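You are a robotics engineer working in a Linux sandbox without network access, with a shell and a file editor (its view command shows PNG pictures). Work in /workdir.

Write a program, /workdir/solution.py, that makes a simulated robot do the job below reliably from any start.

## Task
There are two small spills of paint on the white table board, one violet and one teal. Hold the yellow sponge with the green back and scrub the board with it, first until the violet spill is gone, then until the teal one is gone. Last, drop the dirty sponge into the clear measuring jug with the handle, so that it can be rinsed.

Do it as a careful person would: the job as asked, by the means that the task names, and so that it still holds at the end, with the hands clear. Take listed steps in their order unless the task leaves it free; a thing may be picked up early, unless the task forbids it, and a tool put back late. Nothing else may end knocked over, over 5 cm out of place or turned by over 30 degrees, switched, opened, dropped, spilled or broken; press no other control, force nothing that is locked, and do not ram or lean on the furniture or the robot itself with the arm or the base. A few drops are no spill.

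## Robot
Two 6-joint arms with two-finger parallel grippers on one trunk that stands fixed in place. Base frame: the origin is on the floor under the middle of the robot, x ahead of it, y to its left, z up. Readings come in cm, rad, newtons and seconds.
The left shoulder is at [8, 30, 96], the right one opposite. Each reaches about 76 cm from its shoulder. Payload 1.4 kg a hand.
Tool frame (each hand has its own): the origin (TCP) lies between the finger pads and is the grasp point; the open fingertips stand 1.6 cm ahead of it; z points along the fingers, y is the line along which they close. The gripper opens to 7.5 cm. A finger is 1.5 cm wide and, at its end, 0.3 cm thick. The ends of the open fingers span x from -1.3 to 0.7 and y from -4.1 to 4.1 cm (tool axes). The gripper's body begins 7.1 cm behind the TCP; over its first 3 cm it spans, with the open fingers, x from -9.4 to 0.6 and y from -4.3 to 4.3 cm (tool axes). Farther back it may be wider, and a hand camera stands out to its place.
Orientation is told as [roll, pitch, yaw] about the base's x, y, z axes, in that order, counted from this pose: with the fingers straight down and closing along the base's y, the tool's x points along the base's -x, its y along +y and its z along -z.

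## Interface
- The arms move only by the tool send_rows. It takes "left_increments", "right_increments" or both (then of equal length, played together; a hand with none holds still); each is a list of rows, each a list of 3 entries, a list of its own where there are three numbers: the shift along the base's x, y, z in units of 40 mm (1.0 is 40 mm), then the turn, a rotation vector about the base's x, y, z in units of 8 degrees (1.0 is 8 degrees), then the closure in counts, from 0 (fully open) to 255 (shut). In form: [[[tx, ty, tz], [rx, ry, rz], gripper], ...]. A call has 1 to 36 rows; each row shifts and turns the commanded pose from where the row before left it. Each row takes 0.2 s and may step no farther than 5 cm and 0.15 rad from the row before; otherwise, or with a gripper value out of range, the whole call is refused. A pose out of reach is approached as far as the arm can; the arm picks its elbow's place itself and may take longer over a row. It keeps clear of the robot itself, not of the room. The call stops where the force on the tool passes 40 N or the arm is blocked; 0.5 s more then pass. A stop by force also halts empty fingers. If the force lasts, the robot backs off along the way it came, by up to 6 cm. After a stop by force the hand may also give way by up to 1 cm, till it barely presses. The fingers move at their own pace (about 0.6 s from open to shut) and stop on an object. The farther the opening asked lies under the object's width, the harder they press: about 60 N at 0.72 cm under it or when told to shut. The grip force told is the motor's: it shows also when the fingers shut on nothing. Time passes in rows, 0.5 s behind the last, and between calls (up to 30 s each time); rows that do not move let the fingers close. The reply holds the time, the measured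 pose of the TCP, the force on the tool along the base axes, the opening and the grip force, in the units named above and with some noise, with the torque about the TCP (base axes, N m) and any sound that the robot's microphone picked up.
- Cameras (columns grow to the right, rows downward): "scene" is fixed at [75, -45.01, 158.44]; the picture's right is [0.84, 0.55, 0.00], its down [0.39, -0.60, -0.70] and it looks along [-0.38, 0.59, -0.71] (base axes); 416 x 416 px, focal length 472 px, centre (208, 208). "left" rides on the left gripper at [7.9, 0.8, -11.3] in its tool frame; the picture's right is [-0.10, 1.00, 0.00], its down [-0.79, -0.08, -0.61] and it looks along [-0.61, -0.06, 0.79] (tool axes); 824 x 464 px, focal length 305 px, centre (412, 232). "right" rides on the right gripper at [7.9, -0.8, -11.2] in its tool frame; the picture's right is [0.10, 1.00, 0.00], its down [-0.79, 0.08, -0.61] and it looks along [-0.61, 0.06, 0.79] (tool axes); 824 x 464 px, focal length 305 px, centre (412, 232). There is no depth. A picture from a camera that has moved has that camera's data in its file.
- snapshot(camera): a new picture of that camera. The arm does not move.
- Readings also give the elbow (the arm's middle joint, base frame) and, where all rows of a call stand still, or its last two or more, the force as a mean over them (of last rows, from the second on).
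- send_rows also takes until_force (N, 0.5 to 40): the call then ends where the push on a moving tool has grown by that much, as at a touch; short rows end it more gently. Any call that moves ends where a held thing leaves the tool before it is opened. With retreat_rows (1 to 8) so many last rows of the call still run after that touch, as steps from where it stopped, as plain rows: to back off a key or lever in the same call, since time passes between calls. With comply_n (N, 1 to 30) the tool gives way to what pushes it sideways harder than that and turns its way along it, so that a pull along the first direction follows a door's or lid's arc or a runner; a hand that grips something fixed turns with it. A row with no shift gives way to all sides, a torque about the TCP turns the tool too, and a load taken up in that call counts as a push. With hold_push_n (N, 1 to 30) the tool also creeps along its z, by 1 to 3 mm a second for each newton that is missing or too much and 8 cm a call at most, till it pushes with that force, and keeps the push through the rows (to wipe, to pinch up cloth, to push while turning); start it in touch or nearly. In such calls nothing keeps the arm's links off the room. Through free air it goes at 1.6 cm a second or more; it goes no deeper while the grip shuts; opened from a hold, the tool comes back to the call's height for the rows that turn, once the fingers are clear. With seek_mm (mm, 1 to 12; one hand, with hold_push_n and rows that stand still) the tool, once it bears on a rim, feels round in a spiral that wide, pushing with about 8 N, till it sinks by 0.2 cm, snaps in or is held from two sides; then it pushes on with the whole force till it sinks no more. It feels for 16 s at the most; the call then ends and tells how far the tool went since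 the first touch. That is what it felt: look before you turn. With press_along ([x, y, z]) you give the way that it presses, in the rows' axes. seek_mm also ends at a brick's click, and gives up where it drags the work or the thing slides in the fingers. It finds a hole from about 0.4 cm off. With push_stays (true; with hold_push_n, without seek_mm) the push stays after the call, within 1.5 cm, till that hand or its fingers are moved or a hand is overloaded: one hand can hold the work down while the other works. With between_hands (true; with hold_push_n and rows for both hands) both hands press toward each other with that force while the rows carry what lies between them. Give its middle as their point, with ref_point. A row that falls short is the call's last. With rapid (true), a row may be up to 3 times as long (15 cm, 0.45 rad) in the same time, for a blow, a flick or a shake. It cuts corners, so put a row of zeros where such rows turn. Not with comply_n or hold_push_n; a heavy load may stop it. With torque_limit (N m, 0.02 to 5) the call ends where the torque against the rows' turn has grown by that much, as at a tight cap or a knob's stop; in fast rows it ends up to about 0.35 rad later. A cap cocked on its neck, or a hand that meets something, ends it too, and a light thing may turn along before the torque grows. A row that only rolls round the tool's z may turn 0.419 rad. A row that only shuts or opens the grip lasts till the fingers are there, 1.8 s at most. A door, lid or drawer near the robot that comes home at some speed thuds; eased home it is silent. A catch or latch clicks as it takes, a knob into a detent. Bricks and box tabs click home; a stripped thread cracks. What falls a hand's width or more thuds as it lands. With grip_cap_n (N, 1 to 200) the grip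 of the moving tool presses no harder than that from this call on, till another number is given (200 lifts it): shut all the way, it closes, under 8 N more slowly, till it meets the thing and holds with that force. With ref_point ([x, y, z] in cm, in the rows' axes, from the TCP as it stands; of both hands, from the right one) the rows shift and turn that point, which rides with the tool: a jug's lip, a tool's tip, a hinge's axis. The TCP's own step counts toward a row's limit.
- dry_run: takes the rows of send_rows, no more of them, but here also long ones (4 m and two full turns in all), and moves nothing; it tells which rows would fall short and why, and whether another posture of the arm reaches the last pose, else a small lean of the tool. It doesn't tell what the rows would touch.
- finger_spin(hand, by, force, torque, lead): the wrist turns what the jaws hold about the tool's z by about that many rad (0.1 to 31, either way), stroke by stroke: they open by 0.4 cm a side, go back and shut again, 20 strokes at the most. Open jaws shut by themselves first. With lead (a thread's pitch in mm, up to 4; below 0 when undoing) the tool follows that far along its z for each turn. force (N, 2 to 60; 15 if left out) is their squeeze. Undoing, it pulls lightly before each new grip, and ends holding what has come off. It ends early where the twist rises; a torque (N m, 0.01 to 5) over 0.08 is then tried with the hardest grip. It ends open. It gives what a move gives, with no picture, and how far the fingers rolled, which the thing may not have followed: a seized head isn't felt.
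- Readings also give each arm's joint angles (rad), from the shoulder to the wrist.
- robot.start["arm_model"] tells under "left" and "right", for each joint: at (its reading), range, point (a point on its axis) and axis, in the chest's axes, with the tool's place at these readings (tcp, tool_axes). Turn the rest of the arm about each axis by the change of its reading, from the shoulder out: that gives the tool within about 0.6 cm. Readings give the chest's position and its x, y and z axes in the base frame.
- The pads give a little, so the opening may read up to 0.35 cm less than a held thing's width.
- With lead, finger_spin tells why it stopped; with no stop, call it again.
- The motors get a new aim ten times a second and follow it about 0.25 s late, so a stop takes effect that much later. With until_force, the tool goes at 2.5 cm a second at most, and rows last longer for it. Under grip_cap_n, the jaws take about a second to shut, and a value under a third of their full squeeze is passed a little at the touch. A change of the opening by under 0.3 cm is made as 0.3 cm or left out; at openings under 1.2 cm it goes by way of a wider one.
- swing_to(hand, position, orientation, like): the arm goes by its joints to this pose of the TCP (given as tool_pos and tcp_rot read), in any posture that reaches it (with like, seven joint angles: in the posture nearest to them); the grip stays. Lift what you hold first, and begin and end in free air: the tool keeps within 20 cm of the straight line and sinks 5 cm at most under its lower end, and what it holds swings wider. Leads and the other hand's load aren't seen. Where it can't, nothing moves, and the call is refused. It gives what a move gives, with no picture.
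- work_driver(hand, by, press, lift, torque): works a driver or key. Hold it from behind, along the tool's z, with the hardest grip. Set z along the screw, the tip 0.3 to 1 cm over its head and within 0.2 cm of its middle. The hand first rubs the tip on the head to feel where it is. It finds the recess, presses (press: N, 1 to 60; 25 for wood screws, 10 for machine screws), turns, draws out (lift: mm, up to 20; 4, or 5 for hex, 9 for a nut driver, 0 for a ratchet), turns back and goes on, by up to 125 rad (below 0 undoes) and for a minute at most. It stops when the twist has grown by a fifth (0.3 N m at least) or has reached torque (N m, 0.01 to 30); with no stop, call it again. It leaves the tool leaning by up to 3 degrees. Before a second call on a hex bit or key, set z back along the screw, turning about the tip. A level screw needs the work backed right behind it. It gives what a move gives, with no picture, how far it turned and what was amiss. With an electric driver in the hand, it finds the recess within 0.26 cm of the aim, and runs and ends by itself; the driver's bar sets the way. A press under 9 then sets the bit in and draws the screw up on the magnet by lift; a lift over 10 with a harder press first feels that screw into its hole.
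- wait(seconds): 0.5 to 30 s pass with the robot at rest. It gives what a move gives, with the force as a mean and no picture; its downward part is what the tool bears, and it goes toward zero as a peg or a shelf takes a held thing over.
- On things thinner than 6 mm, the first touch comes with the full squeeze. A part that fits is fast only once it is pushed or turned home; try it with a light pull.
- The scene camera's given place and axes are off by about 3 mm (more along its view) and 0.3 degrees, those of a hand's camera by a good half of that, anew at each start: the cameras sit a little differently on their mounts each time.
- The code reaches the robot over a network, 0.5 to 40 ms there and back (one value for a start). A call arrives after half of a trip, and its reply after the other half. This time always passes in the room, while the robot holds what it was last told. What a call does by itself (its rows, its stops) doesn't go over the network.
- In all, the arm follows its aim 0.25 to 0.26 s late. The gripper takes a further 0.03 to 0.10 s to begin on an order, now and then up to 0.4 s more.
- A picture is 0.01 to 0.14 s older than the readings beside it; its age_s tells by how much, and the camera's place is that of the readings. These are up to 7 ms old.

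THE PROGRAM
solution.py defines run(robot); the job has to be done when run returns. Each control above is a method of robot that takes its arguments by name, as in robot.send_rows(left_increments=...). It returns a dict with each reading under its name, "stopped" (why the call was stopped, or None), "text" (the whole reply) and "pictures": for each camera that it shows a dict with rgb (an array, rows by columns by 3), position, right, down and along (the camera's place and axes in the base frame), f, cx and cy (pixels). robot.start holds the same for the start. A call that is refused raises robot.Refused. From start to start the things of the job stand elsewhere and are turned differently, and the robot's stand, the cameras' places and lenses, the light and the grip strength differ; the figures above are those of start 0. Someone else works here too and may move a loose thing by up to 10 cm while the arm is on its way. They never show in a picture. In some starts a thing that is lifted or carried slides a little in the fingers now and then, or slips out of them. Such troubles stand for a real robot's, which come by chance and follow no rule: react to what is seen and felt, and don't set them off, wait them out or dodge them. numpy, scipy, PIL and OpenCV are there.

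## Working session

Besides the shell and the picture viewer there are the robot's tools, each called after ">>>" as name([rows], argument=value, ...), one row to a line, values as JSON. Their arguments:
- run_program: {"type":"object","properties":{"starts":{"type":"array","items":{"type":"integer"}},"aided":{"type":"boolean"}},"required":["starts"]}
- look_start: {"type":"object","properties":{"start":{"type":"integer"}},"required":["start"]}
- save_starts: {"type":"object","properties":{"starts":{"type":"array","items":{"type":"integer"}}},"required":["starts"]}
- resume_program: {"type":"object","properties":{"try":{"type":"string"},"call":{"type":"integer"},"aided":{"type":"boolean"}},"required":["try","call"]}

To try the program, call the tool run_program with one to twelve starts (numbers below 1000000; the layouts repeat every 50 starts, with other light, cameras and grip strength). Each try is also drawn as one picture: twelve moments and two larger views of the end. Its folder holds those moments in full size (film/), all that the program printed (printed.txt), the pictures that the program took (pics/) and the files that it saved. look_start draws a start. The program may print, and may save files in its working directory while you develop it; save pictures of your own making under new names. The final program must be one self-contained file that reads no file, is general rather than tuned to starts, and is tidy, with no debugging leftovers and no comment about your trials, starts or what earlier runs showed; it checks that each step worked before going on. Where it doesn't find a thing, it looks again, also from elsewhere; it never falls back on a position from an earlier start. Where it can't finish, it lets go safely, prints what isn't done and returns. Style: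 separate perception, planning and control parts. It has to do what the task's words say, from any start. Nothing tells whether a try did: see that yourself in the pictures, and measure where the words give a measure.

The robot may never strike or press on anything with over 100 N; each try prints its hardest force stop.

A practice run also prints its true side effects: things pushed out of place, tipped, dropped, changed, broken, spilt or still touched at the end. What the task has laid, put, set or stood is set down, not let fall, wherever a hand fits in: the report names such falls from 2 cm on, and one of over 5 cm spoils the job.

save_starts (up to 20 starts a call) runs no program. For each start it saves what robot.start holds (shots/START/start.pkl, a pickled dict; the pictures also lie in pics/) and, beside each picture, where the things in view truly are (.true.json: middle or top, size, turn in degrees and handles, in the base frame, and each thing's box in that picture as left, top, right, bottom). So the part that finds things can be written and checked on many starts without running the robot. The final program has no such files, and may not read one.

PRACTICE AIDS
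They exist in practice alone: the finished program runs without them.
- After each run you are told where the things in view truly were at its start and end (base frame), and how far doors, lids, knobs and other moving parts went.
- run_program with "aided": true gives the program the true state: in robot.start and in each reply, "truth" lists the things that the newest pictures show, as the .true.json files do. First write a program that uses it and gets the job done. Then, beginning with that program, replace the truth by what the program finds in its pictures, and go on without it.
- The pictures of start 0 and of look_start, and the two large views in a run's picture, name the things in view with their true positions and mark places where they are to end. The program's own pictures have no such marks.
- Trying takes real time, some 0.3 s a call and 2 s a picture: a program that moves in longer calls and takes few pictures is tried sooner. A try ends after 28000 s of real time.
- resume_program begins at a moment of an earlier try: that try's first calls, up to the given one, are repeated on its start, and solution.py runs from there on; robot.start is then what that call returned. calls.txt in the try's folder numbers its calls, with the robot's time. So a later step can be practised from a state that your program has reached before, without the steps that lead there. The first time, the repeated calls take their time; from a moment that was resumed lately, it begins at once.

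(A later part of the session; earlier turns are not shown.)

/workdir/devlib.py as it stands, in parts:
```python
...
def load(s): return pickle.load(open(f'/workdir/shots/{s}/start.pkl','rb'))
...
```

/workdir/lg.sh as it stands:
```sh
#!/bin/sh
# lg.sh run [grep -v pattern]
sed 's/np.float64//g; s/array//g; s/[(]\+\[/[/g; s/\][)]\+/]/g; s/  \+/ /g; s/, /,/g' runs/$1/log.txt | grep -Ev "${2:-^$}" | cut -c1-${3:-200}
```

>>> run_program(starts=[401,404,407,410,411,415,416,417], aided=true)

```text
start 401: the program ran to its end; ended at 196 s after 135 calls; force stops 0; side effects: none; picture: runs/015_start401/film.png
truly, at the start (base frame, cm): sponge middle [50.3, -13.9, 77.6]; measuring jug middle [58.0, 9.7, 83.2], turned -44.0 degrees; wet bloom painting middle [35.0, 60.0, 83.6], turned -70.0 degrees; paint tray middle [30.0, 58.4, 81.1], turned to 0.0 degrees (shut 0.0, open 360.0); cream grip mat middle [33.8, 57.9, 76.2], turned -35.0 degrees; paper towel middle [72.3, 30.5, 76.0], its own corners [[52.6, 29.0, 76.1], [73.9, 10.8, 76.0], [92.0, 32.1, 76.0], [70.8, 50.2, 76.1]], 100% lying open; spirit level middle [73.9, -19.4, 78.6], turned -45.0 degrees
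truly, at the end (base frame, cm): sponge middle [57.2, 10.7, 81.1]; measuring jug middle [58.0, 9.7, 83.2], turned -44.0 degrees; wet bloom painting middle [35.0, 60.0, 83.6], turned -70.0 degrees; paint tray middle [30.0, 58.4, 81.1], turned to 0.0 degrees (shut 0.0, open 360.0); cream grip mat middle [33.8, 57.9, 76.2], turned -35.0 degrees
truly, parts that move: paint tray turns from 0 (shut) to 360 (open) degrees: 0 at the start, 0 to 0 on the way, 0 at the end; dial turns from 0 (shut) to 355 (open) degrees: 0 at the start, 0 to 0 on the way, 0 at the end; gas knob of the torch turns from 0 (shut) to 90 (open) degrees: 0 at the start, 0 to 0 on the way, 0 at the end; igniter of the torch slides from 0 (shut) to 4 (open) mm: -0 at the start, -0 to -0 on the way, -0 at the end; spray cleaner trigger turns from 0 (shut) to 20 (open) degrees: -0 at the start, -0 to -0 on the way, -0 at the end
Setback: the sponge is not where it was
Both spills are gone and the sponge is in the jug.

start 404: the program ran to its end; ended at 241 s after 162 calls; force stops 0; side effects: none; picture: runs/015_start404/film.png
truly, at the start (base frame, cm): sponge middle [47.6, -8.8, 77.6]; measuring jug middle [47.2, 12.9, 83.2], turned -118.0 degrees; paper towel middle [68.8, 34.0, 76.0], its own corners [[49.1, 32.5, 76.1], [70.3, 14.4, 76.0], [88.4, 35.6, 76.0], [67.2, 53.7, 76.1]], 100% lying open; wet bloom painting middle [31.5, 63.5, 83.6], turned -70.0 degrees; cream grip mat middle [30.3, 61.4, 76.2], turned -35.0 degrees; paint tray middle [26.5, 61.9, 81.1], turned to 0.0 degrees (shut 0.0, open 360.0); spirit level middle [70.4, -15.9, 78.6], turned -45.0 degrees; dial middle [78.5, 10.6, 80.8], turned to 0.0 degrees (shut 0.0, open 355.0); timer middle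 [78.5, 10.6, 77.7], turned -45.0 degrees
truly, at the end (base frame, cm): sponge middle [48.2, 14.5, 80.9]; measuring jug middle [47.3, 12.9, 83.2], turned -118.0 degrees; wet bloom painting middle [31.5, 63.5, 83.6], turned -70.0 degrees; paint tray middle [26.5, 61.9, 81.1], turned to 0.0 degrees (shut 0.0, open 360.0); cream grip mat middle [30.3, 61.4, 76.2], turned -35.0 degrees
truly, parts that move: paint tray turns from 0 (shut) to 360 (open) degrees: 0 at the start, 0 to 0 on the way, 0 at the end; dial turns from 0 (shut) to 355 (open) degrees: 0 at the start, 0 to 0 on the way, 0 at the end; gas knob of the torch turns from 0 (shut) to 90 (open) degrees: 0 at the start, 0 to 0 on the way, 0 at the end; igniter of the torch slides from 0 (shut) to 4 (open) mm: -0 at the start, -0 to -0 on the way, -0 at the end
Setback: the sponge is not where it was
Both spills are gone and the sponge is in the jug.

start 407: the program ran to its end; ended at 207 s after 141 calls; force stops 0; side effects: none; picture: runs/015_start407/film.png
truly, at the start (base frame, cm): sponge middle [49.7, -16.2, 77.6]; measuring jug middle [57.5, 14.7, 83.2], turned 38.0 degrees; paper towel middle [75.8, 41.1, 76.0], its own corners [[56.2, 39.6, 76.1], [77.4, 21.4, 76.0], [95.5, 42.7, 76.0], [74.3, 60.8, 76.1]], 100% lying open; paint tray middle [33.6, 69.0, 81.1], turned to 0.0 degrees (shut 0.0, open 360.0); cream grip mat middle [37.3, 68.5, 76.2], turned -35.0 degrees; spirit level middle [77.4, -8.8, 78.6], turned -45.0 degrees
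truly, at the end (base frame, cm): sponge middle [56.9, 14.0, 81.1]; measuring jug middle [57.5, 14.7, 83.2], turned 38.0 degrees; paint tray middle [33.6, 69.0, 81.1], turned to 0.0 degrees (shut 0.0, open 360.0); wet bloom painting middle [38.5, 70.6, 83.6], turned -70.0 degrees; cream grip mat middle [37.3, 68.5, 76.2], turned -35.0 degrees
truly, parts that move: paint tray turns from 0 (shut) to 360 (open) degrees: 0 at the start, 0 to 0 on the way, 0 at the end; dial turns from 0 (shut) to 355 (open) degrees: 0 at the start, 0 to 0 on the way, 0 at the end; medium pump slides from 0 (shut) to 13 (open) mm: -0 at the start, -0 to -0 on the way, -0 at the end; gas knob of the torch turns from 0 (shut) to 90 (open) degrees: 0 at the start, 0 to 0 on the way, 0 at the end; igniter of the torch slides from 0 (shut) to 4 (open) mm: -0 at the start, -0 to -0 on the way, -0 at the end
Setback: the sponge is not where it was
Both spills are gone and the sponge is in the jug.

start 410: the program ran to its end; ended at 196 s after 134 calls; force stops 0; side effects: none; picture: runs/015_start410/film.png
truly, at the start (base frame, cm): sponge middle [45.0, -10.1, 77.6]; measuring jug middle [57.0, 21.9, 83.2], turned 79.0 degrees; paper towel middle [72.3, 44.7, 76.0], its own corners [[52.6, 43.1, 76.1], [73.9, 25.0, 76.0], [92.0, 46.2, 76.0], [70.8, 64.3, 76.1]], 100% lying open; spirit level middle [73.9, -5.3, 78.6], turned -45.0 degrees; dial middle [82.0, 21.2, 80.8], turned to 0.0 degrees (shut 0.0, open 355.0); cream grip mat middle [33.8, 72.0, 76.2], turned -35.0 degrees; paint tray middle [30.0, 72.5, 81.1], turned to 0.0 degrees (shut 0.0, open 360.0); wet bloom painting middle [35.0, 74.1, 83.6], turned -70.0 degrees; timer middle [82.0, 21.2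, 77.7], turned -45.0 degrees
truly, at the end (base frame, cm): sponge middle [56.9, 20.8, 81.0]; measuring jug middle [57.0, 21.9, 83.2], turned 79.0 degrees; wet bloom painting middle [35.0, 74.1, 83.6], turned -70.0 degrees; paint tray middle [30.0, 72.5, 81.1], turned to 0.0 degrees (shut 0.0, open 360.0); cream grip mat middle [33.8, 72.0, 76.2], turned -35.0 degrees
truly, parts that move: dial turns from 0 (shut) to 355 (open) degrees: 0 at the start, 0 to 0 on the way, 0 at the end; paint tray turns from 0 (shut) to 360 (open) degrees: 0 at the start, 0 to 0 on the way, 0 at the end; medium pump slides from 0 (shut) to 13 (open) mm: -0 at the start, -0 to -0 on the way, -0 at the end; gas knob of the torch turns from 0 (shut) to 90 (open) degrees: 0 at the start, 0 to 0 on the way, 0 at the end; igniter of the torch slides from 0 (shut) to 4 (open) mm: -0 at the start, -0 to -0 on the way, -0 at the end; spray cleaner trigger turns from 0 (shut) to 20 (open) degrees: -0 at the start, -0 to -0 on the way, -0 at the end
Setback: the sponge is not where it was
Both spills are gone and the sponge is in the jug.

start 411: the program ran to its end; ended at 302 s after 222 calls; force stops 1, the hardest at 40 N; side effects: none; picture: runs/015_start411/film.png
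truly, at the start (base frame, cm): sponge middle [50.0, -12.4, 77.6]; measuring jug middle [57.5, 16.4, 83.2], turned 44.0 degrees; paint tray middle [37.1, 65.5, 81.1], turned to 0.0 degrees (shut 0.0, open 360.0); cream grip mat middle [40.9, 65.0, 76.2], turned -35.0 degrees; paper towel middle [79.4, 37.6, 76.0], its own corners [[59.7, 36.0, 76.1], [80.9, 17.9, 76.0], [99.0, 39.1, 76.0], [77.8, 57.2, 76.1]], 100% lying open
truly, at the end (base frame, cm): sponge middle [57.1, 16.1, 81.2]; measuring jug middle [57.5, 16.4, 83.2], turned 44.0 degrees; paint tray middle [37.1, 65.5, 81.1], turned to 0.0 degrees (shut 0.0, open 360.0); wet bloom painting middle [42.1, 67.0, 83.6], turned -70.0 degrees; turntable middle [37.0, 65.1, 77.9], turned -45.0 degrees; cream grip mat middle [40.9, 65.0, 76.2], turned -35.0 degrees
truly, parts that move: paint tray turns from 0 (shut) to 360 (open) degrees: 0 at the start, 0 to 0 on the way, 0 at the end; dial turns from 0 (shut) to 355 (open) degrees: 0 at the start, 0 to 0 on the way, 0 at the end; medium pump slides from 0 (shut) to 13 (open) mm: -0 at the start, -0 to -0 on the way, -0 at the end; gas knob of the torch turns from 0 (shut) to 90 (open) degrees: 0 at the start, 0 to 0 on the way, 0 at the end; igniter of the torch slides from 0 (shut) to 4 (open) mm: -0 at the start, -0 to -0 on the way, -0 at the end
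Setback: the right arm stopped in row 18 (right hand): the force on the tool passed its limit at 40 N (the readings are from after the stop); the commanded pose is now the measured one
Setback: the sponge is not where it was
Setback: the sponge is not where it was
Both spills are gone and the sponge is in the jug.

start 415: the program ran to its end; ended at 191 s after 130 calls; force stops 0; side effects: none; picture: runs/015_start415/film.png
truly, at the start (base frame, cm): sponge middle [46.8, -8.1, 77.6]; measuring jug middle [55.5, 21.2, 83.2], turned 127.0 degrees; paper towel middle [68.8, 41.1, 76.0], its own corners [[49.1, 39.6, 76.1], [70.3, 21.4, 76.0], [88.4, 42.7, 76.0], [67.2, 60.8, 76.1]], 100% lying open; spirit level middle [70.4, -8.8, 78.6], turned -45.0 degrees; cream grip mat middle [30.3, 68.5, 76.2], turned -35.0 degrees; paint tray middle [26.5, 69.0, 81.1], turned to 0.0 degrees (shut 0.0, open 360.0); dial middle [78.5, 17.7, 80.8], turned to 0.0 degrees (shut 0.0, open 355.0); timer middle [78.5, 17.7, 77.7], turned -45.0 degrees
truly, at the end (base frame, cm): sponge middle [56.1, 20.3, 81.1]; measuring jug middle [55.5, 21.2, 83.2], turned 127.0 degrees; paint tray middle [26.5, 69.0, 81.1], turned to 0.0 degrees (shut 0.0, open 360.0); cream grip mat middle [30.3, 68.5, 76.2], turned -35.0 degrees
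truly, parts that move: paint tray turns from 0 (shut) to 360 (open) degrees: 0 at the start, 0 to 0 on the way, 0 at the end; dial turns from 0 (shut) to 355 (open) degrees: 0 at the start, 0 to 0 on the way, 0 at the end; medium pump slides from 0 (shut) to 13 (open) mm: -0 at the start, -0 to -0 on the way, -0 at the end; gas knob of the torch turns from 0 (shut) to 90 (open) degrees: 0 at the start, 0 to 0 on the way, 0 at the end; igniter of the torch slides from 0 (shut) to 4 (open) mm: -0 at the start, -0 to -0 on the way, -0 at the end; spray cleaner trigger turns from 0 (shut) to 20 (open) degrees: -0 at the start, -0 to -0 on the way, -0 at the end
Both spills are gone and the sponge is in the jug.

start 416: the program ran to its end; ended at 631 s after 500 calls; force stops 0; side effects: none; picture: runs/015_start416/film.png
truly, at the start (base frame, cm): sponge middle [51.1, -2.8, 77.6]; measuring jug middle [49.5, 17.5, 83.2], turned -45.0 degrees; paper towel middle [68.8, 41.1, 76.0], its own corners [[49.1, 39.6, 76.1], [70.3, 21.4, 76.0], [88.4, 42.7, 76.0], [67.2, 60.8, 76.1]], 100% lying open; spirit level middle [70.4, -8.8, 78.6], turned -45.0 degrees; dial middle [78.5, 17.7, 80.8], turned to 0.0 degrees (shut 0.0, open 355.0); cream grip mat middle [30.3, 68.5, 76.2], turned -35.0 degrees; paint tray middle [26.5, 69.0, 81.1], turned to 0.0 degrees (shut 0.0, open 360.0); timer middle [78.5, 17.7, 77.7], turned -45.0 degrees
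truly, at the end (base frame, cm): sponge middle [47.8, 17.3, 81.1]; measuring jug middle [49.5, 17.5, 83.2], turned -45.0 degrees; wet bloom painting middle [31.5, 70.6, 83.6], turned -70.0 degrees; paint tray middle [26.5, 69.0, 81.1], turned to 0.0 degrees (shut 0.0, open 360.0); cream grip mat middle [30.3, 68.5, 76.2], turned -35.0 degrees
truly, parts that move: dial turns from 0 (shut) to 355 (open) degrees: 0 at the start, 0 to 0 on the way, 0 at the end; paint tray turns from 0 (shut) to 360 (open) degrees: 0 at the start, 0 to 0 on the way, 0 at the end; blower switch slides from 0 (shut) to 14 (open) mm: 0 at the start, 0 to 0 on the way, 0 at the end; medium pump slides from 0 (shut) to 13 (open) mm: -0 at the start, -0 to -0 on the way, -0 at the end; gas knob of the torch turns from 0 (shut) to 90 (open) degrees: 0 at the start, 0 to 0 on the way, 0 at the end; igniter of the torch slides from 0 (shut) to 4 (open) mm: -0 at the start, -0 to -0 on the way, -0 at the end
Setback: the sponge keeps slipping
Setback: the sponge keeps slipping
Setback: the sponge keeps slipping
Both spills are gone and the sponge is in the jug.

start 417: the program ran to its end; ended at 404 s after 276 calls; force stops 0; side effects: none; picture: runs/015_start417/film.png
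truly, at the start (base frame, cm): sponge middle [47.5, -16.5, 77.6]; measuring jug middle [58.3, 19.1, 83.2], turned 138.0 degrees; paint tray middle [33.6, 61.9, 81.1], turned to 0.0 degrees (shut 0.0, open 360.0); cream grip mat middle [37.3, 61.4, 76.2], turned -35.0 degrees; wet bloom painting middle [38.5, 63.5, 83.6], turned -70.0 degrees; paper towel middle [75.8, 34.0, 76.0], its own corners [[56.2, 32.5, 76.1], [77.4, 14.4, 76.0], [95.5, 35.6, 76.0], [74.3, 53.7, 76.1]], 100% lying open; spirit level middle [77.4, -15.9, 78.6], turned -45.0 degrees
truly, at the end (base frame, cm): sponge middle [60.3, 18.9, 81.2]; measuring jug middle [58.3, 19.1, 83.2], turned 138.0 degrees; paint tray middle [33.6, 61.9, 81.1], turned to 0.0 degrees (shut 0.0, open 360.0); wet bloom painting middle [38.5, 63.5, 83.6], turned -70.0 degrees; turntable middle [33.4, 61.6, 77.9], turned -45.0 degrees; cream grip mat middle [37.3, 61.4, 76.2], turned -35.0 degrees
truly, parts that move: paint tray turns from 0 (shut) to 360 (open) degrees: 0 at the start, 0 to 0 on the way, 0 at the end; dial turns from 0 (shut) to 355 (open) degrees: 0 at the start, 0 to 0 on the way, 0 at the end; medium pump slides from 0 (shut) to 13 (open) mm: -0 at the start, -0 to -0 on the way, -0 at the end; gas knob of the torch turns from 0 (shut) to 90 (open) degrees: 0 at the start, 0 to 0 on the way, 0 at the end; igniter of the torch slides from 0 (shut) to 4 (open) mm: -0 at the start, -0 to -0 on the way, -0 at the end; spray cleaner trigger turns from 0 (shut) to 20 (open) degrees: -0 at the start, -0 to -0 on the way, -0 at the end
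Setback: the sponge keeps slipping
Both spills are gone and the sponge is in the jug.
```

```bash
cd /workdir; ./lg.sh 015_start411 '^ *[0-9.]+ +[0-9]+ (jug|calib|injug|release)' 170 | head -42
```

```text
 10.3 8 survey rinsing False sponge [ 50.21,-12.78,77.6 ],[0.,0.,1.] true [ 50. -12.4 77.6] {'violet': [47.69,1.76],True),'teal': [ 66.03,-19.45],True)}
 32.0 24 survey rinsing False sponge [ 50.21,-12.78,77.6 ],[0.,0.,1.] true [ 50. -12.4 77.6] {'violet': [47.69,1.76],True),'teal': [ 66.03,-19.45],True)}
 32.0 24 choose right 3.9 [ 50.21 -12.78 78.4 ] [-20. 36. 0.] shift None clutter 13.8
 47.3 40 closed in err in tool [0.18 0.06 0.41] seen-plan [ 0.08 0.06 -0.81] seen-true [ 0.29 -0.32 -0.81]
 51.0 43 hold 3.31 10.4 held [0.71 0. 1.61] seen [0.73 0.16 1.5 ] pitch 38 ag 0.90 20_right est-true [ 0.56 -0.52 -0.93] tcp [ 50.19 -13.01 84.92] [-20. 29. 2.]
 56.0 46 hold 3.31 9.7 held [0.71 0. 1.61] seen [0.7 0.14 1.53] pitch 38 ag 0.89 21_right est-true [ 0.44 -0.23 -0.85] tcp [ 60.55 -13.83 87.83] [66. 42. 1.]
 56.0 48 FAULT slide
 58.8 50 hold 3.31 9.8 held [0.71 0. 1.61] seen [0.78 0.16 1.63] pitch 40 ag 0.89 24_right est-true [ 0.58 -0.18 -0.77] tcp [47.08 1.31 85.51] [38. 41. 0.]
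 69.4 64 down [ 0.75 0.57 -1.44] F [-4.2,-3.8,6.1] [37. 42. -0.]
 69.4 64 spiral [4.5 3.75 3. 4.5 4.5 4.5 4.5 4.5 4.5 4.5 4.5 4.5 ] 0.2
 69.4 64 FAULT fired slide 18 36
 84.9 67 STOP stopped in row 18 (right hand): the force on the tool passed its limit at 40 N (the readin
 88.9 67 SETBACK in rub the right arm stopped in row 18 (right hand): the force on the tool passed its limit at 40 N (the readings are from after the stop); the commanded
103.6 79 down [ 0.57 0.16 -1.63] F [-1.2,-0.1,3.3] [21. 42. -0.]
112.4 86 survey rinsing False sponge [ 50.03,-12.8 ,77.6 ],[0.,0.,1.] true [ 49.8 -12.4 77.6] {'violet': [47.69,1.76],True),'teal': [ 66.03,-19.45],True)}
112.4 86 choose right 3.9 [ 50.03 -12.8 78.4 ] [21. 36. 0.] shift None clutter 16.2
127.9 103 SETBACK in close_in the sponge is not where it was
133.7 108 survey rinsing False sponge [ 50.03,-12.8 ,77.6 ],[0.,0.,1.] true [ 49.8 -12.4 77.6] {'violet': [47.69,1.76],True),'teal': [ 66.03,-19.45],True)}
133.7 108 choose right 4.2 [ 50.03 -12.8 78.4 ] [21. 36. 0.] shift None clutter 16.2
147.5 123 SETBACK in close_in the sponge is not where it was
153.3 128 survey rinsing False sponge [ 50.01,-12.8 ,77.6 ],[0.,0.,1.] true [ 49.8 -12.4 77.6] {'violet': [47.69,1.76],True),'teal': [ 66.03,-19.45],True)}
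153.3 128 choose right 4.0 [ 50.01 -12.8 78.4 ] [21. 36. 0.] shift None clutter 16.2
168.2 144 closed in err in tool [0.35 0.12 0.85] seen-plan [ 0. 0.11 -1.23] seen-true [ 0.22 -0.28 -1.23]
172.4 147 hold 3.31 10.0 held [0.82 0. 1.25] seen [0.82 0.18 1.8 ] pitch 42 ag 0.88 57_right est-true [ 0.17 -0.47 -0.65] tcp [ 49.98 -12.85 84.64] [22. 30. 1.]
174.6 149 hold 3.31 9.6 held [0.82 0. 1.25] seen [0.64 0.2 1.63] pitch 38 ag 0.89 58_right est-true [ 0.22 -0.29 -0.58] tcp [47.55 1.66 87.29] [37. 42. 1.]
185.6 163 down [ 0.47 0.62 -1.28] F [-2.3,-2.6,7.3] [37. 42. -0.]
185.6 163 spiral [4.5 3.75 3. 4.5 4.5 4.5 4.5 4.5 4.5 4.5 4.5 4.5 ] 0.2
226.5 172 hold 3.31 9.4 held [0.82 0. 1.25] seen [0.84 0.14 1.72] pitch 42 ag 0.88 61_right est-true [ 0.23 -0.51 -0.54] tcp [ 60.55 -13.8 88.14] [67. 42. -0.]
226.5 174 remains violet [] insight 1.00 ['21_right','22_scene','61_right','62_scene']
230.8 177 hold 3.31 9.6 held [0.82 0. 1.25] seen [0.8 0.14 1.69] pitch 42 ag 0.89 64_right est-true [ 0.32 -0.35 -0.57] tcp [52.71 -4.37 88.01] [ 4. 41. 0.]
233.6 181 hold 3.31 10.2 held [0.82 0. 1.25] seen [0.58 0.22 1.55] pitch 37 ag 0.89 67_right est-true [ 0.41 -0.57 -0.52] tcp [ 66.08 -19.41 87.06] [10. 42. -0.]
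242.8 193 down [ 0.8 0.09 -1.06] F [-5.3,-0.1,5.3] [10. 42. -0.]
242.8 193 spiral [4.5 4.5 4.5 4.5 4.5 4.5 4.5 4.5 4.5 4.5 4.5 4.5] 0.0
283.4 202 hold 3.31 10.0 held [0.82 0. 1.25] seen [0.62 0.24 1.53] pitch 38 ag 0.89 70_right est-true [ 0.34 -0.46 -0.56] tcp [52.73 -4.27 88.32] [ 4. 42. -0.]
283.4 204 remains teal [] insight 1.00 ['64_right','65_scene','70_right','71_scene']
287.3 206 hold 3.31 10.4 held [0.82 0. 1.25] seen [0.97 0.1 1.69] pitch 46 ag 0.85 73_right est-true [ 0.69 0.05 -0.13] tcp [ 53.56 11.72 104.19] [-54. 89. 96.]
289.9 210 hold 3.31 9.8 held [0.82 0. 1.25] seen [0.92 0.12 1.65] pitch 45 ag 0.86 76_right est-true [ 0.66 0.04 -0.11] tcp [56.73 15.2 97.91] [-152. 90. -166.]
302.2 222 survey rinsing True sponge None true [57.1 16.1 81.2] {'violet': [47.69,1.76],True),'teal': [ 66.03,-19.45],True)}
```

```bash
cd /workdir && ./lg.sh 015_start416 '^ *[0-9.]+ +[0-9]+ (jug|calib|injug|release|SETBACK)' 130 | sed 's/the held thing left.*//' | head -70; echo; ./lg.sh 015_start417 '^ *[0-9.]+ +[0-9]+ (jug|calib|injug|release|SETBACK)' 130 | sed 's/the held thing left.*//' | head -40
```

```text
 10.3 8 survey rinsing False sponge [51.3 ,-1.91,77.6 ],[0.,0.,1.] true [51.1 -2.8 77.6] {'violet': [37.19,6.63],True),'teal': [ 5
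 34.1 24 survey rinsing False sponge [51.29,-1.9 ,77.6 ],[0.,0.,1.] true [51.1 -2.8 77.6] {'violet': [37.19,6.63],True),'teal': [ 
 34.1 24 choose right 3.4 [51.29 -1.9 78.4 ] [-63. 18. 5.] shift None clutter 0.6
 56.3 48 closed in err in tool [ 0.08 0.12 -0.2 ] seen-plan [0.42 0.54 0.91] seen-true [0.6 1.45 0.91]
 56.3 49 STOP stopped in row 3 (right hand): 
 61.9 52 hold 3.26 10.3 held [0.33 0. 1.16] seen [ 0.23 -0.08 1.59] pitch 16 ag 0.87 21_right est-true [0.9 1.53 0.26] tcp [51.54 
 67.8 55 hold 3.23 9.8 held [0.33 0. 1.16] seen [ 0.22 -0.07 1.47] pitch 15 ag 0.88 22_right est-true [0.63 0.59 0.2 ] tcp [50.22 
 67.8 57 FAULT slide
 71.2 59 hold 3.23 10.1 held [0.33 0. 1.16] seen [ 0.29 -0.24 1.25] pitch 15 ag 0.88 25_right est-true [0.94 0.84 0.23] tcp [37.54
 76.7 67 STOP stopped in row 1 (right hand): 
 80.1 69 hold 3.34 9.4 held [0.33 0. 1.16] seen [ 0.29 -0.22 1.26] pitch 15 ag 0.88 28_right est-true [1.12 0.87 0.29] tcp [37.06 
 80.1 70 hold 3.34 9.4 held [0.33 0. 1.16] seen [ 0.3 -0.22 1.25] pitch 16 ag 0.88 29_right est-true [1.12 0.87 0.29] tcp [37.06 6
 87.5 80 STOP stopped in row 1 (right hand): 
 91.2 82 hold 3.34 9.0 held [0.33 0. 1.16] seen [ 0.3 -0.23 1.31] pitch 16 ag 0.88 32_right est-true [1.16 0.85 0.33] tcp [37.1 6.
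 91.2 83 hold 3.34 9.0 held [0.33 0. 1.16] seen [ 0.3 -0.22 1.24] pitch 15 ag 0.88 33_right est-true [1.16 0.85 0.33] tcp [37.1 6.
 99.3 94 STOP stopped in row 1 (right hand): 
102.8 96 hold 3.34 9.0 held [0.33 0. 1.16] seen [ 0.29 -0.24 1.26] pitch 15 ag 0.88 36_right est-true [1.11 0.78 0.27] tcp [37.14 
102.8 97 hold 3.34 9.0 held [0.33 0. 1.16] seen [ 0.29 -0.21 1.25] pitch 15 ag 0.88 37_right est-true [1.11 0.78 0.27] tcp [37.14 
110.0 107 STOP stopped in row 1 (right hand): 
111.5 108 STOP stopped in row 1 (right hand): 
114.3 110 hold 3.23 10.1 held [0.33 0. 1.16] seen [ 0.27 -0.24 1.37] pitch 16 ag 0.88 40_right est-true [1.12 0.81 0.3 ] tcp [37.2
114.3 111 hold 3.23 10.1 held [0.33 0. 1.16] seen [ 0.27 -0.24 1.33] pitch 16 ag 0.88 41_right est-true [1.12 0.81 0.3 ] tcp [37.2
121.0 120 STOP stopped in row 1 (right hand): 
135.3 128 down [0.25 0.1 0.52] F [0.3,0.2,3.1] [32. 18. 0.]
144.5 135 survey rinsing False sponge [51.23,-1.64,77.6 ],[0.,0.,1.] true [51. -2.6 77.6] {'violet': [37.19,6.63],True),'teal': [ 
144.5 135 choose right 0.6 [51.23 -1.64 78.4 ] [31. 24. 0.] shift None clutter 3.9
158.9 151 closed in err in tool [-0.1 0.04 0.07] seen-plan [ 0.12 -0.45 0.71] seen-true [0.35 0.51 0.71]
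158.9 152 STOP stopped in row 2 (right hand): 
163.8 155 hold 3.19 9.2 held [0.22 0. 1.4 ] seen [ 0.25 -0. 1.97] pitch 22 ag 0.86 55_right est-true [0.7 0.78 0.39] tcp [51.23 -2
166.0 157 hold 3.19 8.8 held [0.22 0. 1.4 ] seen [ 0.25 -0.07 1.92] pitch 22 ag 0.87 56_right est-true [0.63 0.62 0.15] tcp [37.3 
175.3 169 down [ 0.48 0.42 -0.06] F [-1.0,-1.7,7.8] [50. 24. 0.]
175.3 169 spiral [4.5 3. 3. 3.75 4.5 4.5 4.5 4.5 4.5 4.5 4.5 4.5 ] 0.4
175.3 169 FAULT fired slide 18 36
175.3 170 STOP stopped in row 27 (right hand): 
183.1 172 hold 3.3 11.0 held [0.45 0. 0.7 ] seen [0.45 0.05 1.25] pitch 34 ag 0.88 59_right est-true [ 0.35 0.35 -0.19] tcp [36.58
184.6 174 hold 3.3 11.4 held [0.45 0. 0.7 ] seen [0.31 0.03 1.05] pitch 29 ag 0.90 60_right est-true [ 0.46 0.13 -0.38] tcp [37.06
194.1 186 down [ 0.4 0.49 -0.42] F [-2.6,-2.1,7.2] [50. 34. 0.]
194.1 186 spiral [4.5 4.5 4.5 4.5 4.5 4.5 4.5 4.5 4.5 4.5 4.5 4.5] 0.0
209.6 189 STOP stopped in row 8 (right hand): 
213.9 191 hold 3.3 11.1 held [0.45 0. 0.7 ] seen [0.28 0.02 1. ] pitch 28 ag 0.90 63_right est-true [ 0.35 0.19 -0.36] tcp [37.76 
215.3 193 hold 3.3 10.9 held [0.45 0. 0.7 ] seen [0.39 0.09 1.17] pitch 32 ag 0.89 64_right est-true [ 0.43 0.2 -0.28] tcp [36.73 
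224.5 205 down [ 0.39 0.38 -0.39] F [-2.2,-2.6,8.0] [50. 34. 0.]
224.5 205 spiral [4.5 4.5 4.5 4.5 4.5 4.5 4.5 4.5 4.5 4.5 4.5 4.5] 0.0
240.0 208 STOP stopped in row 25 (right hand): 
247.7 210 hold 3.3 11.0 held [0.45 0. 0.7 ] seen [0.23 0.01 0.92] pitch 27 ag 0.90 67_right est-true [ 0.33 0.24 -0.37] tcp [37.64
249.3 212 hold 3.3 11.0 held [0.45 0. 0.7 ] seen [0.43 0.09 1.23] pitch 33 ag 0.89 68_right est-true [ 0.55 0.18 -0.27] tcp [37.14
259.5 225 down [ 0.64 0.6 -0.41] F [-3.1,-2.7,10.6] [50. 34. 0.]
259.5 225 spiral [4.5 4.5 4.5 4.5 4.5 4.5 4.5 4.5 4.5 4.5 4.5 4.5] 0.0
274.9 228 STOP stopped in row 26 (right hand): 
282.7 230 hold 3.3 11.4 held [0.45 0. 0.7 ] seen [0.28 0.07 0.99] pitch 28 ag 0.90 71_right est-true [ 0.32 0.27 -0.29] tcp [37.63
284.3 232 hold 3.3 10.9 held [0.45 0. 0.7 ] seen [0.37 0.07 1.11] pitch 31 ag 0.89 72_right est-true [ 0.43 0.13 -0.28] tcp [37.03
294.3 245 down [ 0.63 0.61 -0.4 ] F [-2.5,-3.3,9.0] [50. 34. 0.]
294.3 245 spiral [4.5 4.5 4.5 4.5 4.5 4.5 4.5 4.5 4.5 4.5 4.5 4.5] 0.0
309.8 248 STOP stopped in row 25 (right hand): 
317.5 250 hold 3.3 10.6 held [0.45 0. 0.7 ] seen [0.24 0.03 0.95] pitch 27 ag 0.90 75_right est-true [ 0.38 0.23 -0.33] tcp [37.9 
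319.1 252 hold 3.3 10.6 held [0.45 0. 0.7 ] seen [0.37 0.05 1.13] pitch 31 ag 0.89 76_right est-true [ 0.52 0.17 -0.21] tcp [37.12
328.6 264 down [ 0.47 0.48 -0.36] F [-4.0,-4.7,9.6] [50. 34. 0.]
328.6 264 spiral [4.5 4.5 4.5 4.5 4.5 4.5 4.5 4.5 4.5 4.5 4.5 4.5] 0.0
344.0 267 STOP stopped in row 8 (right hand): 
357.9 275 down [ 0.43 0.29 -0.14] F [-5.6,-2.2,5.7] [32. 34. -0.]
366.3 281 survey rinsing False sponge [51.77,-1.02,77.6 ],[0.,0.,1.] true [51.6 -1.9 77.6] {'violet': [37.19,6.63],True),'teal': [
366.3 281 choose right 0.6 [51.77 -1.02 78.4 ] [30. 24. 0.] shift None clutter 3.5
382.9 298 closed in err in tool [0.08 0.05 0.02] seen-plan [ 0.26 -0.42 0.7 ] seen-true [0.43 0.46 0.7 ]
382.9 299 STOP stopped in row 2 (right hand): 
388.2 302 hold 3.21 8.7 held [0.41 0. 1.35] seen [0.42 0.08 1.89] pitch 22 ag 0.87 89_right est-true [0.8 0.93 0.63] tcp [52.1 -1.
390.5 304 hold 3.21 9.2 held [0.41 0. 1.35] seen [0.41 0.14 1.88] pitch 22 ag 0.87 90_right est-true [0.58 0.61 0.32] tcp [37.16 6
399.3 316 STOP stopped in row 1 (right hand): 
402.6 318 hold 3.32 7.9 held [0.41 0. 1.35] seen [0.42 0.15 1.82] pitch 22 ag 0.88 93_right est-true [0.47 0.73 0.23] tcp [37.16 6
402.6 319 hold 3.32 7.9 held [0.41 0. 1.35] seen [0.42 0.1 1.86] pitch 22 ag 0.88 94_right est-true [0.47 0.73 0.23] tcp [37.16 6.
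412.1 331 down [ 0.37 0.41 -0.17] F [-1.8,0.1,7.4] [50. 24. -0.]

 10.1 8 survey rinsing False sponge [ 47.63,-15.78,77.6 ],[0.,0.,1.] true [ 47.5 -16.5 77.6] {'violet': [44.18,-0.75],True),'teal'
 35.1 27 track none 13_left
 35.1 27 survey rinsing False sponge [ 47.63,-15.78,77.6 ],[0.,0.,1.] true [ 47.5 -16.5 77.6] {'violet': [44.18,-0.75],True),'teal
 35.1 27 choose right 0.6 [ 47.63 -15.78 78.4 ] [92. 24. -0.] shift None clutter 12.9
 48.8 42 closed in err in tool [0.01 0.03 0.01] seen-plan [ 0.2 -0.06 0.03] seen-true [0.33 0.66 0.03]
 52.6 45 hold 3.27 8.6 held [0.35 0. 1.33] seen [ 0.53 -0. 2.02] pitch 29 ag 0.88 21_right est-true [ 0.26 0.89 -0.1 ] tcp [ 47.52
 56.1 47 hold 3.27 8.5 held [0.35 0. 1.33] seen [0.33 0.06 1.67] pitch 22 ag 0.88 22_right est-true [ 0.19 0.9 -0.18] tcp [ 47.75 
 56.1 49 FAULT slide
 58.7 51 hold 3.27 9.2 held [0.35 0. 1.33] seen [0.33 0.1 1.7 ] pitch 22 ag 0.88 25_right est-true [ 0.18 0.95 -0.07] tcp [43.95 -
 67.1 62 down [ 0.45 0.49 -0.53] F [-0.1,-0.8,6.8] [37. 26. 0.]
 67.1 62 spiral [4.5 4.5 4.5 4.5 4.5 4.5 4.5 4.5 4.5 4.5 4.5 4.5] 0.0
 67.1 62 FAULT fired slide 18 36
 67.1 63 STOP stopped in row 26 (right hand): 
 75.0 65 hold 3.04 12.4 held [0.54 0. 0.72] seen [0.54 0.02 1.27] pitch 37 ag 0.87 28_right est-true [-0.06 0.88 -0.47] tcp [44.23
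 76.6 67 hold 3.04 12.3 held [0.54 0. 0.72] seen [ 0.43 -0.02 1.16] pitch 34 ag 0.88 29_right est-true [ 0.17 0.63 -0.59] tcp [44.
 87.3 81 down [ 0.73 0.59 -1.08] F [-4.2,-2.5,9.0] [37. 37. 0.]
 87.3 81 spiral [4.5 4.5 4.5 4.5 4.5 4.5 4.5 4.5 4.5 4.5 4.5 4.5] 0.0
102.8 84 STOP stopped in row 8 (right hand): 
107.7 86 hold 3.27 10.7 held [0.54 0. 0.72] seen [0.39 0.03 0.88] pitch 34 ag 0.90 32_right est-true [ 0.01 0.91 -0.59] tcp [42.94
109.1 88 hold 3.27 10.7 held [0.54 0. 0.72] seen [0.45 0.05 0.96] pitch 36 ag 0.89 33_right est-true [ 0.11 0.74 -0.6 ] tcp [44.01
120.0 102 down [ 0.51 0.44 -1.14] F [-4.8,-3.8,11.5] [37. 37. 0.]
120.0 102 spiral [4.5 4.5 4.5 4.5 4.5 4.5 4.5 4.5 4.5 4.5 4.5 4.5] 0.0
135.4 105 STOP stopped in row 24 (right hand): 
143.1 107 hold 3.27 10.5 held [0.54 0. 0.72] seen [0.45 0.07 1.1 ] pitch 37 ag 0.89 36_right est-true [ 0.09 0.84 -0.51] tcp [44.7
144.7 109 hold 3.27 10.9 held [0.54 0. 0.72] seen [0.4 0. 0.88] pitch 34 ag 0.90 37_right est-true [ 0.14 0.73 -0.55] tcp [44.24 -
155.4 123 down [ 0.47 0.55 -1.09] F [-3.5,-3.5,12.0] [37. 37. 0.]
155.4 123 spiral [4.5 4.5 4.5 4.5 4.5 4.5 4.5 4.5 4.5 4.5 4.5 4.5] 0.0
170.9 126 STOP stopped in row 7 (right hand): 
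175.0 128 hold 3.27 11.0 held [0.54 0. 0.72] seen [0.48 0.06 1. ] pitch 37 ag 0.89 40_right est-true [ 0.12 0.85 -0.51] tcp [44.72
176.7 130 hold 3.27 11.2 held [0.54 0. 0.72] seen [0.45 0.03 0.94] pitch 35 ag 0.89 41_right est-true [ 0.25 0.66 -0.62] tcp [44.0
187.6 144 down [ 0.49 0.54 -1.07] F [-5.4,-3.2,13.7] [37. 37. 0.]
187.6 144 spiral [4.5 4.5 4.5 4.5 4.5 4.5 4.5 4.5 4.5 4.5 4.5 4.5] 0.0
203.0 147 STOP stopped in row 7 (right hand): 
207.1 149 hold 3.27 11.0 held [0.54 0. 0.72] seen [0.48 0.05 1.07] pitch 37 ag 0.89 44_right est-true [ 0.11 0.82 -0.5 ] tcp [44.6
208.8 151 hold 3.27 11.3 held [0.54 0. 0.72] seen [0.49 0.05 1. ] pitch 37 ag 0.89 45_right est-true [ 0.17 0.68 -0.57] tcp [44.16
219.7 165 down [ 0.42 0.44 -1.12] F [-7.6,-6.3,12.2] [37. 37. 0.]
219.7 165 spiral [4.5 4.5 4.5 4.5 4.5 4.5 4.5 4.5 4.5 4.5 4.5 4.5] 0.0
235.2 168 STOP stopped in row 8 (right hand): 
251.5 179 down [ 0.53 0.24 -1.12] F [0.2,0.2,5.4] [19. 37. 0.]
259.1 185 track none 50_left
```

```bash
cd /workdir && grep -n "def send" -A22 src_009/d_control.py; grep -h "STOP" runs/0*/log.txt | grep -v "left the tool" | cut -c1-140; grep -c "left the tool" runs/00[78]*/log.txt runs/014*/log.txt | tr '\n' ' ' | sed 's/runs\///g; s/\/log.txt//g'; echo; ./lg.sh 015_start416 '^ *[0-9.]+ +[0-9]+ (jug|calib|injug|release|SETBACK|hold)' 100 | sed 's/the held thing left.*//' | tail -32
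```

```text
63:    def send(self, steps):
64-        closure = round(255 * (1 - self.opening / OPEN))
65-        rows = [[(shift / ROW_SHIFT).tolist(), (spin / ROW_TURN).tolist(), closure] for shift, spin in steps]
66-        for first in range(0, len(rows), MOST_ROWS):
67-            reply = self.rig.robot.send_rows(**{f"{self.side}_increments": rows[first:first + MOST_ROWS]})
68-            self.rig.readings = reply
69-            if reply["stopped"]:
70-                kind = Slip if "left the tool" in reply["stopped"] else Setback
71-                raise kind(f"the {self.side} arm {reply['stopped']}")
72-
73-    def trace(self, waypoints, pace):
74-        """Make the same moves as lead from the first waypoint on, at most pace cm to a row."""
75-        poses = [self.kinematics.read_pose(self.kinematics.solve(waypoint)) for waypoint in waypoints]
76-        path = poses[:1]
77-        for goal in poses[1:]:
78-            if goal is poses[-1] or not is_near(path[-1], goal, 0.01, 0.001):
79-                path += interpolate(path[-1], goal, pace, 0.12)
80-        self.send([step_between(*pair) for pair in zip(path, path[1:])] + [STILL])
81-
82-    def follow(self, waypoints, pace=3.0):
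83-        self.trace([self.pose] + waypoints, pace)
84-
85-    def reach(self, goal, pace=1.0, tolerance=0.25):
 84.9  67 STOP stopped in row 18 (right hand): the force on the tool passed its limit at 40 N (the readin
007_start16:0 007_start18:1 007_start4:2 007_start7:1 008_start51:0 008_start52:0 008_start53:3 008_start55:2 008_start58:0 008_start59:1 008_start60:1 008_start61:1 008_start62:0 008_start63:0 008_start65:3 008_start67:1 014_start300:3 014_start302:0 014_start303:1 014_start305:0 014_start306:1 014_start308:6 014_start309:1 014_start312:0 014_start313:1 014_start314:1 014_start318:0 014_start319:1 
328.6 264 down [ 0.47 0.48 -0.36] F [-4.0,-4.7,9.6] [50. 34. 0.]
328.6 264 spiral [4.5 4.5 4.5 4.5 4.5 4.5 4.5 4.5 4.5 4.5 4.5 4.5] 0.0
344.0 267 STOP stopped in row 8 (right hand): 
357.9 275 down [ 0.43 0.29 -0.14] F [-5.6,-2.2,5.7] [32. 34. -0.]
366.3 281 survey rinsing False sponge [51.77,-1.02,77.6 ],[0.,0.,1.] true [51.6 -1.9 77.6] {'violet'
366.3 281 choose right 0.6 [51.77 -1.02 78.4 ] [30. 24. 0.] shift None clutter 3.5
382.9 298 closed in err in tool [0.08 0.05 0.02] seen-plan [ 0.26 -0.42 0.7 ] seen-true [0.43 0.46 0
382.9 299 STOP stopped in row 2 (right hand): 
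399.3 316 STOP stopped in row 1 (right hand): 
412.1 331 down [ 0.37 0.41 -0.17] F [-1.8,0.1,7.4] [50. 24. -0.]
412.1 331 spiral [4.5 3. 3. 3.75 4.5 4.5 4.5 4.5 4.5 4.5 4.5 4.5 ] 0.4
412.1 332 STOP stopped in row 8 (right hand): 
425.8 347 down [ 0.32 0.08 -0.32] F [-1.4,-0.9,10.3] [50. 24. -0.]
425.8 347 spiral [4.5 3. 3. 3.75 4.5 4.5 4.5 4.5 4.5 4.5 4.5 4.5 ] 0.4
425.8 348 STOP stopped in row 2 (right hand): 
437.5 363 STOP stopped in row 1 (right hand): 
450.2 378 down [ 0.25 0.34 -0.23] F [-2.2,-3.0,8.0] [50. 24. -0.]
450.2 378 spiral [4.5 3. 3. 3.75 4.5 4.5 4.5 4.5 4.5 4.5 4.5 4.5 ] 0.4
450.2 379 STOP stopped in row 4 (right hand): 
463.0 395 STOP stopped in row 1 (right hand): 
474.2 401 down [0.14 0.09 0.61] F [-1.4,-0.8,3.7] [32. 24. 0.]
482.2 407 survey rinsing False sponge [51.11,-1.6 ,77.6 ],[0.,0.,1.] true [50.9 -2.5 77.6] {'violet'
482.2 407 choose right 0.6 [51.11 -1.6 78.4 ] [31. 24. 0.] shift None clutter 4.1
496.5 422 closed in err in tool [-0.1 0.07 0.17] seen-plan [ 0.12 -0.25 0.64] seen-true [0.33 0.66 0
496.5 423 STOP stopped in row 2 (right hand): 
512.7 440 down [ 0.22 0.48 -0.17] F [-2.8,-3.8,7.7] [50. 24. 0.]
512.7 440 spiral [4.5 3. 3. 3.75 4.5 4.5 4.5 4.5 4.5 4.5 4.5 4.5 ] 0.4
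553.5 451 remains violet [] insight 1.00 ['22_right','23_scene','127_right','128_scene']
568.5 469 down [ 0.68 0.1 -0.02] F [-1.4,-0.1,6.9] [17. 24. 0.]
568.5 469 spiral [4.5 4.5 4.5 4.5 4.5 4.5 4.5 4.5 4.5 4.5 4.5 4.5] 0.0
608.2 479 remains teal [] insight 1.00 ['130_right','131_scene','136_right','137_scene']
630.9 500 survey rinsing True sponge None true [47.8 17.3 81.1] {'violet': [37.19,6.63],True),'teal'
```

```bash
cd /workdir && cat t_tr.py; python3 - <<'E'
import pickle,numpy as np, perc as P
np.set_printoptions(precision=2,suppress=True,linewidth=150)
D=pickle.load(open('runs/015_start411/dev.pkl','rb'))
for n,e,lie,r in D['track']:
    k=int(n.split('_')[0])
    if 12<=k<=57:
        print(n,e[:3,3],None if r is None else (r[:3,3],np.degrees(P.Rotation.from_matrix(r[:3,:3]).as_euler('xyz'))))
E
```

```text
# t_tr.py run k0 k1 kscene : replay of tracking in hand views k0..k1
import perc as P, sys
from devlib import *
run=sys.argv[1]; k0,k1,ks=map(int,sys.argv[2:5]); V={}
for n,f,b in pickle.load(open(f'runs/{run}/dev.pkl','rb'))['views']: V[int(n.split('_')[0])]=(n,f,b)
mk=lambda i:P.View(pic(run,V[i][0]),*V[i][1:])
s0=s=P.find_sponge(mk(ks)); ims=[]
for i in range(k0,k1+1):
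    v=mk(i); r=P.track_sponge(v,s,0.0); im=v.rgb[:,:,::-1].copy()
    for q,c in((s0,(255,0,0)),(r,(0,0,255))):
        if q:
            for h in q.outlines(v)[0]: cv2.polylines(im,[h.astype(np.int32)],True,c,1)
    if r:
        sh,sp=P.step_between(s0.frame,r.frame); print(V[i][0],sh.round(1),np.degrees(sp).round(),round(max(p.agreement(r) for p in P.sponge_patches(v)),2)); s=r
    else: print(V[i][0],None)
    ims.append(cv2.resize(im[:,150:680],None,fx=.7,fy=.7,interpolation=cv2.INTER_AREA))
ims=ims[-4:]
while len(ims)<4: ims.append(ims[0]*0)
cv2.imwrite(sys.argv[5],np.hstack(ims))
12_left [ 50.21 -12.78  77.6 ] (array([ 50.4 , -12.96,  77.57]), array([ -3.01,  -3.01, 158.5 ]))
15_right [ 50.21 -12.78  77.6 ] (array([ 50.1 , -12.82,  77.7 ]), array([ -0.25,   1.72, -20.37]))
16_right [ 50.1  -12.82  77.7 ] (array([ 50.14, -12.84,  77.65]), array([ -0.13,   1.76, -20.37]))
17_right [ 50.14 -12.84  77.65] (array([ 50.27, -12.8 ,  77.4 ]), array([  1.29,   5.37, -19.83]))
18_right [ 50.27 -12.8   77.4 ] (array([ 50.34, -12.73,  77.3 ]), array([  2.44,   5.48, -18.5 ]))
19_right [ 50.34 -12.73  77.3 ] (array([ 50.29, -12.72,  76.79]), array([  0.8 ,  11.51, -18.01]))
20_right [ 50.36 -13.02  83.17] (array([ 50.35, -12.85,  83.25]), array([  1.48,   8.98, -16.99]))
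21_right [ 60.74 -13.33  86.15] (array([ 60.59, -13.31,  86.22]), array([-0.49, -3.75, 68.33]))
24_right [47.48  1.62 83.83] (array([47.35,  1.73, 83.77]), array([-0.89, -1.07, 39.3 ]))
28_right [ 50.03 -12.8   77.6 ] (array([ 49.59, -13.43,  78.02]), array([-0.69,  2.21, 21.44]))
29_left [ 50.03 -12.8   77.6 ] (array([ 49.92, -12.13,  77.69]), array([ 9.8 ,  0.84, 21.14]))
32_right [ 50.03 -12.8   77.6 ] (array([ 49.92, -12.72,  77.73]), array([ 0.24,  1.75, 21.06]))
33_right [ 49.92 -12.72  77.73] (array([ 50.07, -12.79,  77.62]), array([ 0.66,  2.34, 20.9 ]))
34_right [ 50.07 -12.79  77.62] (array([ 50.15, -12.88,  77.28]), array([ 1.35,  5.84, 20.49]))
35_right [ 50.15 -12.88  77.28] (array([ 50.13, -12.87,  77.41]), array([ 0.72,  3.51, 21.09]))
36_right [ 50.13 -12.87  77.41] (array([ 50.52, -13.13,  75.4 ]), array([-9.04, 23.23, -0.9 ]))
38_right [ 50.03 -12.8   77.6 ] (array([ 49.6 , -13.48,  78.05]), array([-0.89,  2.29, 21.58]))
39_left [ 50.03 -12.8   77.6 ] (array([ 49.84, -12.41,  77.73]), array([ 9.64,  1.31, 21.37]))
42_right [ 50.03 -12.8   77.6 ] (array([ 49.98, -12.68,  77.71]), array([ 0.46,  1.8 , 21.17]))
43_right [ 49.98 -12.68  77.71] (array([ 50.05, -12.64,  77.53]), array([ 1.58,  2.89, 21.55]))
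44_right [ 50.05 -12.64  77.53] (array([ 50.11, -12.79,  77.27]), array([ 1.63,  5.97, 21.74]))
45_right [ 50.11 -12.79  77.27] (array([ 50.16, -12.95,  77.41]), array([ 0.6 ,  3.62, 20.83]))
46_right [ 50.16 -12.95  77.41] (array([ 50.04, -12.97,  76.02]), array([-2.3 , 20.56, 17.03]))
48_right [ 50.01 -12.8   77.6 ] (array([ 49.55, -13.29,  78.03]), array([-0.92,  2.37, 21.49]))
49_left [ 50.01 -12.8   77.6 ] (array([ 49.85, -12.39,  77.66]), array([ 9.6 ,  1.44, 21.61]))
52_right [ 50.01 -12.8   77.6 ] (array([ 49.96, -12.7 ,  77.73]), array([ 0.53,  1.66, 21.17]))
53_right [ 49.96 -12.7   77.73] (array([ 50.  , -12.61,  77.58]), array([ 1.61,  2.53, 21.58]))
54_right [ 50.   -12.61  77.58] (array([ 50.17, -12.91,  77.3 ]), array([ 1.21,  5.32, 20.31]))
55_right [ 50.17 -12.91  77.3 ] (array([ 50.07, -12.78,  77.24]), array([ 1.12,  5.52, 22.57]))
56_right [ 50.07 -12.78  77.24] (array([ 50.02, -12.68,  76.37]), array([ 3.11, 17.48, 22.63]))
57_right [ 50.11 -12.75  82.45] (array([ 50.05, -12.58,  82.67]), array([ 2.74, 12.01, 24.13]))
```

```bash
cd /workdir && python3 t_tr.py 015_start411 32 36 27 tmp/a.png; python3 t_tr.py 015_start411 52 56 47 tmp/b.png; python3 -c "
import cv2,numpy as np
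cv2.imwrite('tmp/m.png',np.vstack([cv2.imread('tmp/a.png'),cv2.imread('tmp/b.png')]))"
```

```text
32_right [-0.1  0.1  0.1] [-0.  2.  0.] 0.97
33_right [0. 0. 0.] [-0.  2.  0.] 0.96
34_right [ 0.1 -0.1 -0.3] [-1.  6. -0.] 0.92
35_right [ 0.1 -0.1 -0.2] [-1.  4.  0.] 0.93
36_right [ 0.5 -0.3 -2.2] [-13.  21. -20.] 0.77
52_right [-0.   0.1  0.1] [-0.  2.  0.] 0.97
53_right [-0.   0.2 -0. ] [1. 3. 1.] 0.96
54_right [ 0.2 -0.1 -0.3] [-1.  5. -1.] 0.92
55_right [ 0.1  0.  -0.4] [-1.  6.  2.] 0.94
56_right [ 0.   0.1 -1.2] [-4. 17.  1.] 0.84
```

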